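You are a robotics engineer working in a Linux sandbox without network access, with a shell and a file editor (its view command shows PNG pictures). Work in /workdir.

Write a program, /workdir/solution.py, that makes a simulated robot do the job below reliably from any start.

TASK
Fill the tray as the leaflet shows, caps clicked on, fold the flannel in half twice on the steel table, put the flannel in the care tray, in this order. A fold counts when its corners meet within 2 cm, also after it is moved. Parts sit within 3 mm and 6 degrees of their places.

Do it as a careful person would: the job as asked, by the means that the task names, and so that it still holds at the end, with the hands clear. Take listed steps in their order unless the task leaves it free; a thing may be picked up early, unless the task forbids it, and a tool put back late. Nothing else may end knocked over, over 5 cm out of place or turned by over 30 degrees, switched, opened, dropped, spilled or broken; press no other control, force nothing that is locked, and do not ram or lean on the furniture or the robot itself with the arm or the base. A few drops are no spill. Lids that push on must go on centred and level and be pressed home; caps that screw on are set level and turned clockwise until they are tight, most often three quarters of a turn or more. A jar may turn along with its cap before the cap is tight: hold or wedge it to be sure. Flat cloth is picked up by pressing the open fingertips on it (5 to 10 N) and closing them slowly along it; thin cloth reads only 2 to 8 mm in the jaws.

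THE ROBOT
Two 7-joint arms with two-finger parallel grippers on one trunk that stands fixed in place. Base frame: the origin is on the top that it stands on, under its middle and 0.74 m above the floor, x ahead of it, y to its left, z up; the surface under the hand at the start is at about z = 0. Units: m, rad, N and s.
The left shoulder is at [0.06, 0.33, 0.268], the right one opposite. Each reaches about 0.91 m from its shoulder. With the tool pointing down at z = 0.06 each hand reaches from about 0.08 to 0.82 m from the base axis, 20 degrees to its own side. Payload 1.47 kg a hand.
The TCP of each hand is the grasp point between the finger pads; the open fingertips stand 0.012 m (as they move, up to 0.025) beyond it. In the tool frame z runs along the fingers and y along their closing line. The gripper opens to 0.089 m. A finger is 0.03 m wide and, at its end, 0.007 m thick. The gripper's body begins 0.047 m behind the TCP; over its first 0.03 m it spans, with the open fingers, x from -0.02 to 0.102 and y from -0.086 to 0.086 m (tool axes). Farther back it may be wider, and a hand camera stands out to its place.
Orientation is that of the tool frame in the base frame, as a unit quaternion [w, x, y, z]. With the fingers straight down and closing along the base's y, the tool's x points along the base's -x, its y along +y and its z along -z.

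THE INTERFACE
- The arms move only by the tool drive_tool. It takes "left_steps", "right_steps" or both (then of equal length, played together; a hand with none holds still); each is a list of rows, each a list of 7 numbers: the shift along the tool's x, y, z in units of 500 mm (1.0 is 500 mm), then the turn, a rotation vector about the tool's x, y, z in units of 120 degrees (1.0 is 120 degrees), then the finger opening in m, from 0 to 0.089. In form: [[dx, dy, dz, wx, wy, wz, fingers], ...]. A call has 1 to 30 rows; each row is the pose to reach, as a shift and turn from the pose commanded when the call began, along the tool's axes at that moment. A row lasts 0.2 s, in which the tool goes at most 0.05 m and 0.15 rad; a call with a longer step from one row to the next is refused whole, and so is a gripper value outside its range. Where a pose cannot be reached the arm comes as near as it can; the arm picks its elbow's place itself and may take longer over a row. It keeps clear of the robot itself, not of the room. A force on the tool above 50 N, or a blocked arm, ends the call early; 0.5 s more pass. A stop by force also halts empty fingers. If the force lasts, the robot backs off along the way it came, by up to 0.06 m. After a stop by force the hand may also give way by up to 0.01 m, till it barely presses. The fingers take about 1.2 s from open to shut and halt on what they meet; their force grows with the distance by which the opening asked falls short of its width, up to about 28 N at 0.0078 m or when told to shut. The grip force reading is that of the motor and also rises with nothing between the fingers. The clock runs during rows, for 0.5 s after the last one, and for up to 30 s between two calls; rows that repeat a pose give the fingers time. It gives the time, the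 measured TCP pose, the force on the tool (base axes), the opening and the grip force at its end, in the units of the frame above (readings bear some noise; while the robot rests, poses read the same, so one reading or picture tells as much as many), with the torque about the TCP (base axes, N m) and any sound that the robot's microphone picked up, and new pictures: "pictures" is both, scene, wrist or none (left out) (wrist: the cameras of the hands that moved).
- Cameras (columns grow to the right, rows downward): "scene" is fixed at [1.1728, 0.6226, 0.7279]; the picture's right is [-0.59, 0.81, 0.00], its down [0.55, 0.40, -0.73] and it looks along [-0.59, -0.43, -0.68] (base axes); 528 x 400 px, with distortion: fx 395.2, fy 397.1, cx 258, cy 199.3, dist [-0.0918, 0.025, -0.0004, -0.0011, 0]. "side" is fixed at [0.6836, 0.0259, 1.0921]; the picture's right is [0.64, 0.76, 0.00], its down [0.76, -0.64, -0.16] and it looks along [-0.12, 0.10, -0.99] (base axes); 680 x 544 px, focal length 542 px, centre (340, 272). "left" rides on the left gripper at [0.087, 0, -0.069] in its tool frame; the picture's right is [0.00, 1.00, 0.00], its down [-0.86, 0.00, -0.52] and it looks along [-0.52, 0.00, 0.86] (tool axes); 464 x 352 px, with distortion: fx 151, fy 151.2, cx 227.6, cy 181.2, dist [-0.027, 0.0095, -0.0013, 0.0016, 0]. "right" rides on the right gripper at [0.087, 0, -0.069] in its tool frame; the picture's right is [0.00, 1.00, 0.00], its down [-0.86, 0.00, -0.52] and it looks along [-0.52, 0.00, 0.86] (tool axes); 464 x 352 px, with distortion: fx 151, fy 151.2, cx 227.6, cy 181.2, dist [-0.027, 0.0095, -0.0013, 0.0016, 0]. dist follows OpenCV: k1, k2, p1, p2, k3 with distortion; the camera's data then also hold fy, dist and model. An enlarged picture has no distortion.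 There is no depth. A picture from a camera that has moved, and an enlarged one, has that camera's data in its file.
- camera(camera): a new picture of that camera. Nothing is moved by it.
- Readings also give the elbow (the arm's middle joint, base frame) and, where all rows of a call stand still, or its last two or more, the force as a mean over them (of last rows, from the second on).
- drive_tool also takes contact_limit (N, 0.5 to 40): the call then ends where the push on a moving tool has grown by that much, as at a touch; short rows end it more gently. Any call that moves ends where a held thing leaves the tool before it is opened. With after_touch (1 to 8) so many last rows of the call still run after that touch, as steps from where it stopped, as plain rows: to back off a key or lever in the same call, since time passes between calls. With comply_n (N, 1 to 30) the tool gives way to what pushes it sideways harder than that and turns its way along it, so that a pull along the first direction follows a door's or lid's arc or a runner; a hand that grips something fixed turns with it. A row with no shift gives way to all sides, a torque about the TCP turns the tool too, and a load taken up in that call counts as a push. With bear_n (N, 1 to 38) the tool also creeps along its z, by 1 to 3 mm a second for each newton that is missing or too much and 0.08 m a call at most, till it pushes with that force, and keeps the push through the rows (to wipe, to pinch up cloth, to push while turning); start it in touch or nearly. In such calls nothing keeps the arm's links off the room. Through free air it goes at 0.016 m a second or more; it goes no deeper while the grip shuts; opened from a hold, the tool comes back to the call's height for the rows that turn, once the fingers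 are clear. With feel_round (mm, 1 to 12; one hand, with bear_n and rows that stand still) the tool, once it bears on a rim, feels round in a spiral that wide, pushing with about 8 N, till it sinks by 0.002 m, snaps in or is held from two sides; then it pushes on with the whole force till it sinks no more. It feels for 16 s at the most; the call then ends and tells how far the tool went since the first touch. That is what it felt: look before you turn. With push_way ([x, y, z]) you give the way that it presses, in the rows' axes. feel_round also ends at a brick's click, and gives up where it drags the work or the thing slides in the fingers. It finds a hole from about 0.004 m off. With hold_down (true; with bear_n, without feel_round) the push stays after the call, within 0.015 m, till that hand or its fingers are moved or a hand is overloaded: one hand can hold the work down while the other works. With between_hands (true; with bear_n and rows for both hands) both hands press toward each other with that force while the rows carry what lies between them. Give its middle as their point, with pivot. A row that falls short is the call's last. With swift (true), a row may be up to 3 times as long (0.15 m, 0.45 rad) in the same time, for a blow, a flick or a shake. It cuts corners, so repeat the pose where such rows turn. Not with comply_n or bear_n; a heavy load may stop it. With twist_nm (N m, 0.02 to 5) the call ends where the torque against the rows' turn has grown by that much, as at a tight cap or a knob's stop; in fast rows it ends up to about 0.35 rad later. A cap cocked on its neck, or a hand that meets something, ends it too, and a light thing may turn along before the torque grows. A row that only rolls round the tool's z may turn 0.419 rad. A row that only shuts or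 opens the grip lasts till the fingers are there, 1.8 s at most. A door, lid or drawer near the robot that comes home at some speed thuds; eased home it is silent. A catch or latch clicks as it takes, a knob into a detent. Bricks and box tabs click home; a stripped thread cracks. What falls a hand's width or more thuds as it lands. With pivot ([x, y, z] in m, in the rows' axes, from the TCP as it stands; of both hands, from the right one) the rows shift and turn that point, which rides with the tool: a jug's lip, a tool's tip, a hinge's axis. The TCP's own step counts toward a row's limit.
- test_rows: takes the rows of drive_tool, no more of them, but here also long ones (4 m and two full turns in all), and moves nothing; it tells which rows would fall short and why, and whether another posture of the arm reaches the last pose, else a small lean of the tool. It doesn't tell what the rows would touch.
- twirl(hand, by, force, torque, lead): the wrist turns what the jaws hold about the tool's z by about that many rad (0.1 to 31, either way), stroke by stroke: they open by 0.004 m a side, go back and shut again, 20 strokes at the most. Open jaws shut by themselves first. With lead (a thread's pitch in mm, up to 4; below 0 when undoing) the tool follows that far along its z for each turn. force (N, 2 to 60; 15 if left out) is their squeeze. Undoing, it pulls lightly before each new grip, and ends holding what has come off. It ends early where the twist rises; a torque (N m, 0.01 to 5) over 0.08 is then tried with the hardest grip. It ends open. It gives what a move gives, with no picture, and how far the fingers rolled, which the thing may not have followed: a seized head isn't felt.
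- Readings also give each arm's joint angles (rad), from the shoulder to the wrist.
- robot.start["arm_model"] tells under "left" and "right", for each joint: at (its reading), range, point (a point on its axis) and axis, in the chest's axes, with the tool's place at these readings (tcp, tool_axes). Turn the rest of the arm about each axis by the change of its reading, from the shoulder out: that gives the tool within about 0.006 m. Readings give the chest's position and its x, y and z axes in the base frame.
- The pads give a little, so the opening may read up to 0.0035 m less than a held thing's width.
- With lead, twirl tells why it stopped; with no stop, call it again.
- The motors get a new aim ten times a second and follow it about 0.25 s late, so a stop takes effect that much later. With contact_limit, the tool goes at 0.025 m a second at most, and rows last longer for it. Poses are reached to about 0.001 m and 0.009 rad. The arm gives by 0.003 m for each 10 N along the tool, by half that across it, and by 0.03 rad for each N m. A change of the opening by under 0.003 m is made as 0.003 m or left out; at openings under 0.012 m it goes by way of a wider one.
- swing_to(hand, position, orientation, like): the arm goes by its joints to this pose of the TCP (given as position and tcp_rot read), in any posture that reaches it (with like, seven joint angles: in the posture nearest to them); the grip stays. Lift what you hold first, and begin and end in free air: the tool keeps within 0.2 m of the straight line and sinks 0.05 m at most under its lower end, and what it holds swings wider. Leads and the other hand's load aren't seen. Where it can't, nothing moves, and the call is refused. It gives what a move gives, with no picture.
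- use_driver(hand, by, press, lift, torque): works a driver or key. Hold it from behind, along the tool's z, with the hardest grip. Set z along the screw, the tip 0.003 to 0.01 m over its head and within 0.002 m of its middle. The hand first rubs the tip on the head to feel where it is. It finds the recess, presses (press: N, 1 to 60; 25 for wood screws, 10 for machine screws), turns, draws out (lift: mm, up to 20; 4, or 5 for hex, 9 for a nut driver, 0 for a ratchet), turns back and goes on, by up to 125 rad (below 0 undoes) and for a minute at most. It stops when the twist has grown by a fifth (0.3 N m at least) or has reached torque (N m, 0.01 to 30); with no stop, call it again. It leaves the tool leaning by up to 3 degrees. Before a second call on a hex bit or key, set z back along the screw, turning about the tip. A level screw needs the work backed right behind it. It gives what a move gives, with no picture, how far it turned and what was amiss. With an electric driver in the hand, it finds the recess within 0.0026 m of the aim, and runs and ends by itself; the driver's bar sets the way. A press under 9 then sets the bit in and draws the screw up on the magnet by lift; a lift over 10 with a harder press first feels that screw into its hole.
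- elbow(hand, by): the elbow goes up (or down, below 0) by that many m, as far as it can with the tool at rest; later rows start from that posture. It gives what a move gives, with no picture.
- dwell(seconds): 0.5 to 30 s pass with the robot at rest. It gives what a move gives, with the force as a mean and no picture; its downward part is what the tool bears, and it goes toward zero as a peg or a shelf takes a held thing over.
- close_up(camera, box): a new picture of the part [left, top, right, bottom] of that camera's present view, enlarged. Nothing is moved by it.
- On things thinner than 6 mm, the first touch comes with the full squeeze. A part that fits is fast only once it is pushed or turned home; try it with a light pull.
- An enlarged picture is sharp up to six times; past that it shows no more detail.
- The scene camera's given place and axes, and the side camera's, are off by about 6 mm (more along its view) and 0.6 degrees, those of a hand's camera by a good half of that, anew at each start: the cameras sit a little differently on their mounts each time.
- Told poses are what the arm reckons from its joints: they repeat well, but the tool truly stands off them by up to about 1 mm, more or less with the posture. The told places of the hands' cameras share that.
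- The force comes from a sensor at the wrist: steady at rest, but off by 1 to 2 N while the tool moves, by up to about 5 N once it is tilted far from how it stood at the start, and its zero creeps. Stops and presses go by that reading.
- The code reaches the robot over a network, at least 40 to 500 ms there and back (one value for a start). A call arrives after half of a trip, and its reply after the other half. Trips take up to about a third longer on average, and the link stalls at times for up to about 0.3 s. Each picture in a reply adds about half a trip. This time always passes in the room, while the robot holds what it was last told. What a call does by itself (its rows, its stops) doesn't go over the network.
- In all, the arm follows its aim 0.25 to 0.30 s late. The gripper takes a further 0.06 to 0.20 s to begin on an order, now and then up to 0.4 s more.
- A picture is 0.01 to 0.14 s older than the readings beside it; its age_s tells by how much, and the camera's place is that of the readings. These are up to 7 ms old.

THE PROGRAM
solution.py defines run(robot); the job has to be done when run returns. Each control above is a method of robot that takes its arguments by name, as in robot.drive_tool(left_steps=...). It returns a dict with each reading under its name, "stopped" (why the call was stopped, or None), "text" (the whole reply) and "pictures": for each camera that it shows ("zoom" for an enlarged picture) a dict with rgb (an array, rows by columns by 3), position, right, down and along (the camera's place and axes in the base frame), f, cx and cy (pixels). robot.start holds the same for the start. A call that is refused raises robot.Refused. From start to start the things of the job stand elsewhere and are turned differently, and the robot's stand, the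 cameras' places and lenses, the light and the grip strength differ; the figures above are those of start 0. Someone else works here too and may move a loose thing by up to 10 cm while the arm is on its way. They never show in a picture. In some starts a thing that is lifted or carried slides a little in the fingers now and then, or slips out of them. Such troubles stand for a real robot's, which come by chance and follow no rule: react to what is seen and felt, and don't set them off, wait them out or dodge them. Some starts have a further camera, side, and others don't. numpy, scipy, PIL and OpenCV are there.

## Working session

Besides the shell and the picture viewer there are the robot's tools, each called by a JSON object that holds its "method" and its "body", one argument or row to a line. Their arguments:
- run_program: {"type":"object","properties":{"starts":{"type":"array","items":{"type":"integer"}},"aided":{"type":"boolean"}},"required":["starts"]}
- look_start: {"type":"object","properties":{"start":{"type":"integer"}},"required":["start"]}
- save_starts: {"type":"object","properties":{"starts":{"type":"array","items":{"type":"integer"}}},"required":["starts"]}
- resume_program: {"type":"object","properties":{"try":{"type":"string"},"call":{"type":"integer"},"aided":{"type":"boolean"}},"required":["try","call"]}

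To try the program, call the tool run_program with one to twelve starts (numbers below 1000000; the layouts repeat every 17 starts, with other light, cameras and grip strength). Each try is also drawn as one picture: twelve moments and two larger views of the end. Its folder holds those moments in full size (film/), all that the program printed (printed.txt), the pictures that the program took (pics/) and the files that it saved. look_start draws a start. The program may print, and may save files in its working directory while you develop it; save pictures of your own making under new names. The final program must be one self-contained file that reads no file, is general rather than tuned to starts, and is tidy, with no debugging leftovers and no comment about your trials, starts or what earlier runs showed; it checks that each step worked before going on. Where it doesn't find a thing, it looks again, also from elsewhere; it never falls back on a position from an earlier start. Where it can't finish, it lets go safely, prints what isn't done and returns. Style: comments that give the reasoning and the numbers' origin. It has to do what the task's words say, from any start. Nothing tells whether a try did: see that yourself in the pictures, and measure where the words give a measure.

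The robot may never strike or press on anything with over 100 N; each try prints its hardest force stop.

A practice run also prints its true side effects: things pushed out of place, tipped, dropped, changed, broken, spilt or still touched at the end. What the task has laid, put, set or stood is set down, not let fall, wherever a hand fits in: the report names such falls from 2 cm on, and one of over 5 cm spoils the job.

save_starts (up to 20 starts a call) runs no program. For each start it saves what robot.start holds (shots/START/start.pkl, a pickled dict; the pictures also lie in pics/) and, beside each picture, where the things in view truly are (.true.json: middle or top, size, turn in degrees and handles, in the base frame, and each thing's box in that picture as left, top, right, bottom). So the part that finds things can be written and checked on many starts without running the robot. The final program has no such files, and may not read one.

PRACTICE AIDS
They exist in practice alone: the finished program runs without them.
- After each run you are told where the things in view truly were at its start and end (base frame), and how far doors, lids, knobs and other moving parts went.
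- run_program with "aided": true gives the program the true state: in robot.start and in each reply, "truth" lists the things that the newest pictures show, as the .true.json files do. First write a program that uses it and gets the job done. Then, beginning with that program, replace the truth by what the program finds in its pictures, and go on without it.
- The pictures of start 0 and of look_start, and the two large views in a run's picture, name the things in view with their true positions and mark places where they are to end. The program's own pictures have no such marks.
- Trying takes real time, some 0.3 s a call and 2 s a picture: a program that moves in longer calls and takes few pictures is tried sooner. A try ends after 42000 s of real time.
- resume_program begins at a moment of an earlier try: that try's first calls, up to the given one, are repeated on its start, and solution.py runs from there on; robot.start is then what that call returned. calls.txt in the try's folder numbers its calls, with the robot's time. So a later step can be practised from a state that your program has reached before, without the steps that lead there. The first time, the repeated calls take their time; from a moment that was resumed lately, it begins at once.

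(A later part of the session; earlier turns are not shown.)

```bash
cd /workdir; wc -l w/src/*
```

```text
   139 w/src/a_head.py
   142 w/src/b_arms.py
   209 w/src/c_view.py
   202 w/src/d_things.py
   146 w/src/d_tscene.py
    94 w/src/e_pilot.py
   161 w/src/e_scout.py
   388 w/src/f_tray.py
   114 w/src/g_shape.py
   462 w/src/h_flannel.py
    28 w/src/z_run.py
  2085 total
```

```bash
cd /workdir; cat w/src/h_flannel*
```

```text
# ---------------------------------------------------------------- the flannel

SITE_Y = 0.205  # from the table's edge to the middle of the spread flannel, which is short of the mast
HOVER_Z = 0.14
HANG_Z = 0.37  # here the flannel hangs free by two corners
SPAN = 0.115  # half the hands' distance at which its edge is still slack
LOOSE = 0.016  # the opening at which the fingers begin to let go
# Spreading: (way beyond the site, height).  The hem lands first and the rest is drawn out after it.
DRAW = ((0.195, HANG_Z), (0.165, 0.32), (-0.07, 0.08), (-0.13, 0.04))
# Folding: (way still to go, height).  The fingers hold it 0.1 m from the fold, and stay within that.
ARC = ((0.12, 0.115), (0.087, 0.115), (0.025, 0.072))
# Laying the folded flannel down: (way still to go, height).  It hangs 0.14 m below the TCP and must clear the bottles.
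DRAPE = ((0.12, 0.26), (0.125, 0.16), (0.115, 0.118), (0.045, 0.074))
STACK_Z = 0.022  # the top of the four layers
P = dict(askew=dict(left=0.017, right=-0.004), short=0.053, higher=0.003, drop=0.006, late=0.013)


def level(xy, z, yaw, opening=0.0):
    """A pose with the fingers straight down."""
    return np.array([*xy, z, yaw, 0, 0, opening])


@dataclass
class Pinch:
    """How a hand takes cloth, or lets it go.

    One fingertip stays on the spot.  The other sweeps inward as the fingers shut, or back as they
    open, and the hand leans to keep that one lower by drop.  With no inward, both move alike.
    """
    spot: np.ndarray
    yaw: float
    opening: float
    inward: np.ndarray = field(default_factory=lambda: np.zeros(2))
    drop: float = 0.0
    least: float = 0.0  # the opening at which the spot lies midway between the fingertips

    def pose(self, z, opening=None):
        """The pose with the spot at this height."""
        opening = self.opening if opening is None else opening
        side = np.round(across(way(self.yaw)) @ self.inward)
        # Leaning by more than 22 degrees, the gripper's body would come down on the table.
        roll = side * np.arcsin(np.clip(self.drop / (opening + 0.007), -0.375, 0.375))
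        spot = tool_axes(self.yaw, 0, roll) @ [0, side * (self.least - opening) / 2, tip_length(opening)]
        return np.r_[at_height(self.spot, z) - spot, self.yaw, 0, roll, opening]

    def low(self):
        """The pose with the fingertips about to touch."""
        return self.pose(self.drop + 0.006)

    def holding(self, z):
        return np.r_[self.pose(z, self.least)[:6], 0]


class Folder:
    """Spreads the flannel out, folds it twice and lays it in the tray."""

    def __init__(self, arms, eyes, scene, pilot, scout):
        self.arms, self.eyes, self.scene, self.pilot, self.scout = arms, eyes, scene, pilot, scout
        self.xy = None  # where the flannel is expected
        self.yaw = None  # the heading along which it lies: from the open end to the second fold
        self.released = None  # where the fingers last let it go, which is on its top layer
        self.covered = []  # the lower corners' place, as seen before the second fold covered it
        self.tried = []  # pairs of tips that did not lead to a spread flannel
        self.taken = {}  # by hand, the pinch by which it holds the flannel

    def fold_and_stow(self):
        """Look, and take the step that fits; whatever is not a neat fold of our own is spread out anew."""
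        steps = (self.first_fold, self.second_fold, self.stow)
        self.yaw = self.scene.table.yaw
        done = lifts = setbacks = 0
        for _ in range(30):
            try:
                shape = self.look(min(done, 2))
                if done == 3 and self.is_stowed(shape):
                    return
                ready = next((folds for folds in range(min(done, 2), -1, -1) if self.is_ready(shape, folds)), None)
                if ready is not None and steps[ready](shape):
                    done, lifts = ready + 1, 0
                elif shape.area < 0.6 * SIDE ** 2 and (done or lifts % 3 == 2 or shape.is_folded(2, self.yaw)):
                    # Two hands would take all the layers at once, and lay them down as they are.
                    self.peel(shape, setbacks)
                    done = lifts = 0
                else:
                    done, lifts = 0, lifts + 1
                    self.spread(shape)
                setbacks = 0
            except Trouble as trouble:
                print(f"Setback with the flannel: {trouble}")
                self.put_back()
                setbacks += 1
                if setbacks > 5:
                    raise
        raise Trouble("the flannel does not come out neatly")

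    def is_ready(self, shape, folds):
        """Whether it has so many neat folds and lies on the table, about as it was laid."""
        yaw = self.scene.table.yaw
        corners = shape.corners(yaw)
        return (shape.is_folded(folds, yaw) and not self.scene.ground(shape.middle)
                and abs(nearest_turn(heading(corners[1] - corners[0]) - yaw, 0)) < rad(25)
                and (folds < 2 or shape.mismatch(yaw, STACK_Z, self.covered) < MEET))

    def is_stowed(self, shape):
        return (np.all(np.abs(self.scene.tray.to_own(shape.points) - [0, BAY_Y]) < BAY_HALF + 0.008)
                and shape.is_folded(2, self.yaw) and shape.mismatch(self.yaw, FLOOR_Z + STACK_Z) < MEET)

    def outline(self, xy, z, reach):
        """The flannel round a place, as the left camera sees it from where it is."""
        view = self.eyes.close(at_height(xy, z), reach)
        return Shape(view, view.cloth(self.scene.tray_tone), xy, z)

    def look(self, folds):
        """The whole flannel from above, with the right hand out of the way."""
        self.pilot.travel("right", ASIDE["right"])
        for _ in range(4):
            if self.xy is None:
                self.scene.find_cloth(self.scout.find_tray())
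                if not self.scene.heap.n:
                    continue
                self.xy = (self.scene.heap.mins + self.scene.heap.maxes) / 2
            xy, self.xy = self.xy, None
            self.pilot.travel("left", self.scout.station(xy, 0.22 if folds == 2 else 0.31, rad(15), WIDE))
            shape = self.outline(xy, 0.004 + 0.005 * folds, 0.17 if folds == 2 else 0.25)
            # Even in a heap, it covers over an eighth of its area.
            if shape.area > SIDE ** 2 / 8 or not shape.whole:
                self.xy = shape.middle
            if shape.area > SIDE ** 2 / 8 and (shape.whole or np.linalg.norm(shape.middle - xy) < 0.015):
                return shape
        raise Trouble("it is not to be seen whole")

    def corner(self, expected, outward, aside):
        """A corner as seen from close by; outward and aside are the ways out over its two edges."""
        x, y = np.array([outward, aside]) @ (self.outline(expected, 0.008, 0.075).points - expected).T
        end, side = 0.0, 0.0
        for near in (0.015, 0.005):
            # A corner that is held above it may hide much of the end, and only ever looks farther out.
            ends = x[(side - y > near) & (side - y < 0.055) & (np.abs(x - end) < 0.045)]
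            end = np.percentile(ends, 20) if len(ends) else end
            sides = y[(np.abs(x - end + 0.018) < 0.01) & (np.abs(y) < 0.03)]
            if min(len(ends), len(sides)) < 4:
                raise Trouble("its corner is not where it was")
            side = np.median(sides)
        return expected + end * outward + side * aside

    def gap(self, paths):
        """The least room that the hands have at these poses, to each other and to the things; -1 if out of reach."""
        gaps = []
        if len(paths) == 2:
            # The left hand waits over its pinch while the right one comes.
            left, right = (np.r_[paths[hand][0][:2], 0.125, paths[hand][0][3:]] for hand in HANDS)
            gaps += [self.pilot.apart({"left": left, "right": right + share * (ASIDE["right"] - right)}) for share in (0.1, 0.25, 0.5)]
        for poses in zip(*paths.values()):
            poses = dict(zip(paths, poses))
            for hand, pose in poses.items():
                axes = tool_axes(*pose[3:6])
                if abs(pose[3] - azimuth(hand, pose)) > WRIST_TURN or not reachable(hand, pose[:3], axes):
                    return -1
                gaps.append(self.scene.room(pose[:3] + hand_points(pose[6]) @ axes.T, self.scene.others(), False))
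            gaps.append(self.pilot.apart({**ASIDE, **poses}))
        return min(gaps)

    def hover(self, pinches, paths):
        """Bring the hands over their pinches; paths are what is to follow."""
        if "left" not in pinches:
            self.pilot.travel("left", ASIDE["left"], HOVER_Z)
        for hand, pinch in pinches.items():
            self.pilot.travel(hand, pinch.pose(0.1), HOVER_Z, [pinch.low(), *paths[hand]])

    def take(self, pinches, paths, force, least):
        """Press the open fingertips on the cloth, shut them slowly and go to the first pose of the paths."""
        arms = self.arms
        arms.move({hand: [pinch.pose(0.055)] for hand, pinch in pinches.items()})
        arms.move({hand: [pinch.low()] for hand, pinch in pinches.items()}, step=0.005, contact_limit=5)
        arms.move({hand: [np.full(7, KEEP)] * 5 for hand in pinches}, bear_n=force)
        heights = {hand: arms.position(hand)[2] - pinch.pose(0)[2] for hand, pinch in pinches.items()}
        self.taken = pinches
        # Shut faster than 4 mm a row, the fingertips slide over the cloth.
        openings = np.r_[np.arange(max(pinch.opening for pinch in pinches.values()), 0, -0.004)[1:], 0, 0]
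        for _ in range(3):
            try:
                arms.move({hand: [pinch.pose(heights[hand], opening) for opening in openings]
                           for hand, pinch in pinches.items()}, bear_n=force)
                break
            except Slip:
                # A crease that flattens between the pads passes for that; they are not shut yet.
                openings = openings[openings < max(map(arms.width, pinches)) + 1e-6]
        # The four layers read 0.016.
        if max(map(arms.width, pinches)) > 0.03:
            self.taken = {}
            raise Trouble("the fingers met something hard")
        arms.move({hand: path[:1] for hand, path in paths.items()}, 0.025)
        if min(map(arms.width, pinches)) < least:
            raise Trouble("the fingers did not get it")

    def lay(self, pinches, z):
        """Open one finger only, so that the end in the fingers falls out flat after it."""
        self.taken, self.released = {}, pinches["left"].spot
        self.arms.fingers(list(pinches), LOOSE)
        self.arms.move({hand: [pinch.pose(z, opening) for opening in np.r_[np.linspace(LOOSE, pinch.opening, 8)[1:], pinch.opening]]
                        for hand, pinch in pinches.items()})
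        self.rise(pinches)

    def rise(self, hands):
        self.arms.move({hand: [[KEEP, KEEP, max(self.arms.position(hand)[2], 0.11), *[KEEP] * 4]] for hand in hands}, 0.025)

    def put_back(self):
        """After a setback, let down what is still held, and leave the hands open and clear."""
        arms = self.arms
        holding = {hand: pinch for hand, pinch in self.taken.items() if arms.width(hand) > 0.001}
        self.taken = {}
        for hand in set(HANDS) - set(holding):
            arms.fingers([hand], max(arms.opening[hand], 0.05))
            self.pilot.travel(hand, ASIDE[hand]) if holding else self.rise([hand])
        if len(holding) == 1:
            (hand, pinch), = holding.items()
            # From high up it is laid out at the site, where it cannot slide off the table.
            if arms.position(hand)[2] > 0.13:
                return self.draw([hand], 0.0)
            arms.move({hand: [level(pinch.spot, KEEP, pinch.yaw)]}, 0.025)
        if holding:
            arms.move({hand: [level([KEEP, KEEP], 0.055, KEEP)] for hand in holding}, 0.025, contact_limit=8)
            arms.fingers(list(holding), 0.05)
            self.rise(holding)

    # ---- spreading

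    def site(self):
        """Where to spread it: 2.5 cm short of the tray, and no farther out than the right hand reaches well."""
        table = self.scene.table
        nearest = table.to_own(self.scene.tray.to_base(SQUARE * TRAY_HALF))[:, 0].min()
        return Frame(table.to_base([min(nearest - SIDE / 2 - 0.025, 0.24), SITE_Y]), table.yaw)

    def hanging(self, hand, span, beyond, z):
        """The pose in which a hand holds its corner of the edge that is laid nearest to the table's edge."""
        site, side = self.site(), 1 if hand == "left" else -1
        return level(site.to_base([side * span, beyond]), z, site.yaw - rad(90 + 45 * side))

    def plan_lift(self, tips, opening=0.06):
        """Pinches for these tips (place and inward heading, by hand) and paths that hang the flannel up, or None."""
        ends = {hand: self.hanging(hand, SPAN * (len(tips) - 1), 0.15, HANG_Z) for hand in tips}
        middle = np.mean([xy for xy, _ in tips.values()], 0)
        turn = 0.0
        if len(tips) == 2:
            # Turned farther than this, the arms would cross.
            turn = nearest_turn(self.scene.table.yaw - heading(tips["left"][0] - tips["right"][0]), rad(-45))
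            if not rad(-140) < turn < rad(50):
                return None
        # Shut along the line that halves a corner, the fingers get the very corner.
        for skew, inset in ((0, 0.015), (20, 0.015), (-20, 0.015), (40, 0.015), (-40, 0.015), (0, 0.035)):
            pinches, paths = {}, {}
            for hand, (xy, inward) in tips.items():
                side, end = 1 if hand == "left" else -1, ends[hand]
                yaw = nearest_turn(inward + side * rad(90 + skew), end[3] - turn, np.pi * len(tips))
                pinches[hand] = pinch = Pinch(xy + inset * way(inward), yaw, opening)
                # The hands go round each other, not past each other.
                spoke, goal = pinch.spot - middle, np.mean([pose[:2] for pose in ends.values()], 0)
                paths[hand] = [level(middle + share * (goal - middle) + way(heading(spoke) + share * turn)
                                     * np.interp(share, [0, 0.6], [np.linalg.norm(spoke), SPAN * (len(tips) - 1)]),
                                     z, yaw + share * (end[3] - yaw))
                               for share, z in ((0, 0.09), (0, 0.2), (0.25, 0.29), (0.5, 0.34), (0.75, HANG_Z))] + [end]
            # A wall of the tray must not stand between the fingers.
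            swept = [pinch.spot + np.outer(span(opening / 2, 0.002), across(way(pinch.yaw))) for pinch in pinches.values()]
            if (self.scene.tray.distance(at_height(swept, 0.02)).min() > 0.005
                    and self.gap({hand: [pinches[hand].low(), *paths[hand]] for hand in tips}) > 0):
                return pinches, paths
        return None

    def choose_tips(self, shape):
        """The tips that are likeliest the two ends of one edge; now and then one tip, which shakes up what lies double."""
        options = [(likeness - 1.5, {hand: index}) for index, likeness in shape.tips.items() for hand in HANDS]
        for first, second in permutations(shape.tips, 2):
            if np.linalg.norm(shape.points[first] - shape.points[second]) > 0.16:
                likeness = shape.tips[first] + shape.tips[second] + shape.edge_likeness(first, second)
                # Taken from the far side, the flannel is turned over, and its corners may be left twisted.
                options += [(likeness, {"right": first, "left": second}), (likeness - 0.2, {"right": second, "left": first})]

        def merit(option):
            places = shape.points[list(option[1].values())]
            return option[0] - sum(len(old) == len(places) and np.abs(old - places).max() < 0.04 for old in self.tried)

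        for _, choice in sorted(options, key=merit, reverse=True):
            tips = {hand: (shape.points[index], shape.inward(index)) for hand, index in choice.items()}
            if self.plan_lift(tips):
                self.tried.append(shape.points[list(choice.values())])
                return tips
        raise Trouble("there is no room to take it")

    def from_above(self, xy, inward):
        """A tip as seen from straight above, where its unknown height does not shift it."""
        self.pilot.travel("left", self.scout.station(xy, 0.17, rad(15), WIDE))
        shape = self.outline(xy, 0.004, 0.11)
        near = [(likeness - np.linalg.norm(shape.points[index] - xy) / 0.05, index) for index, likeness in shape.tips.items()]
        merit, index = best(near + [(0, None)])
        return (shape.points[index], shape.inward(index)) if merit > 0 else (xy, inward)

    def spread(self, shape):
        """Hang it up by two corners, and draw it out over the table."""
        tips = self.choose_tips(shape)
        plan = self.plan_lift({hand: self.from_above(*tip) for hand, tip in tips.items()}) or self.plan_lift(tips)
        self.draw_out(*plan, 7)
        # If it has not opened, the same edge would only bring the same again.
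        self.tried = [self.site().to_base(SQUARE[:2] * SIDE / 2)]

    def peel(self, shape, misses):
        """Hang it up by a narrow pinch in its top layer alone, a little wider after each miss; it then falls open."""
        near = shape.middle if self.released is None else self.released
        for index in sorted(shape.tips, key=lambda index: np.linalg.norm(shape.points[index] - near)):
            inward = shape.inward(index)
            for hand in HANDS:
                plan = self.plan_lift({hand: (shape.points[index] + 0.045 * way(inward), inward)}, 0.04 + 0.005 * misses)
                if plan:
                    self.tried = []
                    return self.draw_out(*plan, 6 + misses)
        raise Trouble("there is no room to take it")

    def draw_out(self, pinches, paths, force):
        arms, span = self.arms, 0.0
        self.hover(pinches, {hand: path + [self.hanging(hand, SPAN, *DRAW[-1])] for hand, path in paths.items()})
        self.take(pinches, paths, force, 0.0012)
        arms.move({hand: path[1:] for hand, path in paths.items()}, 0.035)
        if len(pinches) == 2:
            arms.move({hand: [self.hanging(hand, SPAN + 0.02, 0.15, HANG_Z)] for hand in pinches}, 0.005, contact_limit=2)
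            span = np.linalg.norm(arms.position("left") - arms.position("right")) / 2 - 0.003
        self.draw(list(pinches), span)

    def draw(self, hands, span):
        """Lay down what hangs from these hands."""
        self.xy = self.site().xy
        self.arms.move({hand: [self.hanging(hand, span, *point) for point in DRAW] for hand in hands}, 0.035)
        self.taken, self.released = {}, self.arms.position(hands[0])[:2]
        self.arms.fingers(hands, 0.05)
        self.rise(hands)

    # ---- folding

    def arc(self, pinch, landing, z, higher=0.0):
        """The path that carries what a pinch takes over to where it is let go."""
        ahead = unit(landing.spot - pinch.spot)
        return [level(pinch.spot + 0.03 * ahead, 0.055, pinch.yaw),
                *(level(landing.spot - back * ahead, height + higher, pinch.yaw) for back, height in ARC), landing.holding(z)]

    def first_fold(self, shape):
        """Each hand takes a far corner to the corner at the table's edge; tells whether there was room for that."""
        corners = shape.corners(self.scene.table.yaw)
        # The second fold will push the inner layer out by pi times its thickness, 23 mm.
        # Laid slack and a little askew, it stands out by less, and alike at both its ends.
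        askew = {hand: shift * unit(corners[0] - corners[1]) for hand, shift in P["askew"].items()}
        for turn, inset in grid([np.pi, 0], [0.04, 0.055]):
            pinches, landings = {}, {}
            for hand, order in (("left", [2, 1, 3, 0]), ("right", [3, 0, 2, 1])):
                start, end, other_start, other_end = corners[order]
                ahead, inward = unit(end - start), unit(other_start - start)
                # The right hand may have to take it farther from the corner, to clear the mast.
                within = inset if hand == "right" else 0.04
                spot = start + within * inward + 0.046 * ahead
                yaw = nearest_turn(heading(across(ahead)), heading(inward) + turn * (hand == "left"), np.pi)
                pinches[hand] = Pinch(spot, nearest_turn(yaw, azimuth(hand, spot)), 0.05, ahead)
                # The lower half is drawn along by some 3 mm.
                landings[hand] = Pinch(end + within * unit(other_end - end) - (0.052 if hand == "left" else 0.042) * ahead + askew[hand],
                                       pinches[hand].yaw, 0.075, -ahead, least=LOOSE)
            paths = {hand: self.arc(pinches[hand], landings[hand], 0.017) for hand in HANDS}
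            if self.gap({hand: [pinches[hand].low(), *paths[hand], landings[hand].pose(0.017)] for hand in HANDS}) > -0.001:
                break
        else:
            return False
        self.hover(pinches, paths)
        self.take(pinches, paths, 7, 0.002)
        self.arms.move({hand: path[1:] for hand, path in paths.items()}, 0.025)
        self.lay(landings, 0.017)
        self.xy = [0.375, 0.375, 0.125, 0.125] @ corners
        return True

    def second_fold(self, shape):
        """The left hand takes both layers at the end by the tray to the other end; tells whether there was room."""
        corners = shape.corners(self.scene.table.yaw)
        ahead = unit(corners[0] + corners[3] - corners[1] - corners[2])
        aside = across(ahead)
        yaw = nearest_turn(heading(aside), azimuth("left", shape.middle))
        # The open end needs room from the right arm's foot, so it must not come to lie far behind the mast.
        pull = np.clip(0.035 - self.scene.table.to_own(corners[0])[0], 0, 0.05)

        def plan(start, end, higher=P["higher"]):
            pinch = Pinch(start + 0.055 * ahead - 0.07 * aside, yaw, 0.06, ahead, P["drop"])
            # The outer layer is to end 10 mm short, and the pinch draws the corners in by 4 mm.
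            landing = Pinch(end - P["short"] * ahead - 0.071 * aside, yaw, 0.075, -ahead, least=LOOSE)
            path = self.arc(pinch, landing, 0.029, higher)
            if pull > 0.01:
                # Lifted straight up, the strip slides toward the hand.
                path[0] = level(pinch.spot, 0.065 + 1.5 * pull, yaw)
            return pinch, landing, path

        # The stiff fold draws the lower half along, by 10 to 30 mm.
        start, end = corners[1], corners[0] + (0.02 - 1.3 * pull) * ahead
        pinch, landing, path = plan(start, end)
        if self.gap({"left": [pinch.low(), *path, landing.pose(0.029)]}) < -0.003:
            return False
        self.hover({"left": pinch}, {"left": path})
        start = self.corner(start, -ahead, aside)
        pinch, landing, path = plan(start, end)
        self.take({"left": pinch}, {"left": path}, 9, 0.004)
        self.arms.move({"left": path[1:2]}, 0.025)
        end = self.corner(end - P["late"] * ahead, ahead, aside) + P["late"] * ahead
        self.arms.move({"left": plan(start, end)[2][1:]}, 0.025)
        higher = P["higher"]
        for _ in range(3):
            aim, end = end, self.corner(end, ahead, aside)
            # Pulled on at this height, the whole stack would slide.  A higher arc rolls the fold on instead.
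            lack = (end - aim) @ ahead
            higher += lack / 2
            _, landing, path = plan(start, end, higher)
            self.arms.move({"left": path[2 if lack > 0.007 else -1:]}, 0.025 if lack > 0.007 else 0.01)
            if lack <= 0.007:
                break
        self.covered = [self.corner(end, ahead, aside)]
        self.lay({"left": landing}, 0.029)
        self.xy = end - 0.075 * (ahead + aside)
        return True

    # ---- into the tray

    def plan_stow(self, corner, outward):
        """The pinch at the open end of the folded flannel, the path into the bay and the landing there."""
        tray, aside = self.scene.tray, across(outward)
        spot = corner - 0.046 * outward - 0.045 * aside
        # The outer fingertip runs on the table, below the four layers, and scoops their ends up together.
        pinch = Pinch(spot, nearest_turn(heading(aside), azimuth("left", spot)), 0.062, -outward, 0.012)
        z, options = FLOOR_Z + 0.014, []
        for quarter in range(4):
            drawn = way(tray.yaw + quarter * np.pi / 2)
            end = tray.to_base([0, BAY_Y]) + 0.025 * drawn + 0.028 * across(drawn)
            landing = Pinch(end, nearest_turn(heading(across(drawn)), azimuth("left", end)), 0.064, -drawn, 0.008, LOOSE)
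            path = [level(spot - back * outward, height, pinch.yaw) for back, height in ((0.025, 0.075), (0.07, 0.175), (0.1, 0.26))]
            path += [level(end - back * drawn, height, landing.yaw) for back, height in DRAPE] + [landing.holding(z)]
            gap = self.gap({"left": [pinch.low(), *path, landing.pose(z)]})
            # The bay is 3 cm longer along the row of sockets.
            options.append((min(gap, 0.012) - 0.003 * (quarter % 2) - 0.0003 * abs(landing.yaw - pinch.yaw), path, landing))
        gap, path, landing = best(options)
        return (pinch, path, landing) if gap > -0.005 else None

    def stow(self, shape):
        """Tells whether there was room for it."""
        scene = self.scene
        self.pilot.travel("left", self.scout.station(scene.tray.xy, 0.24))
        if not self.scout.follow_tray(self.eyes.close(at_height(scene.tray.xy, DECK_Z), 0.18)):
            self.scout.find_tray()
        corners = shape.corners(scene.table.yaw)
        outward = unit(corners[0] + corners[3] - corners[1] - corners[2])
        plan = self.plan_stow(corners[0], outward)
        if plan:
            self.hover({"left": plan[0]}, {"left": plan[1]})
            plan = self.plan_stow(self.corner(corners[0], outward, across(outward)), outward)
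        if not plan:
            return False
        pinch, path, landing = plan
        self.covered = []
        self.take({"left": pinch}, {"left": path}, 20, 0.008)
        self.arms.move({"left": path[1:]}, 0.025)
        self.lay({"left": landing}, FLOOR_Z + 0.014)
        self.xy, self.yaw = scene.tray.to_base([0, BAY_Y]), heading(landing.inward)
        return True
```

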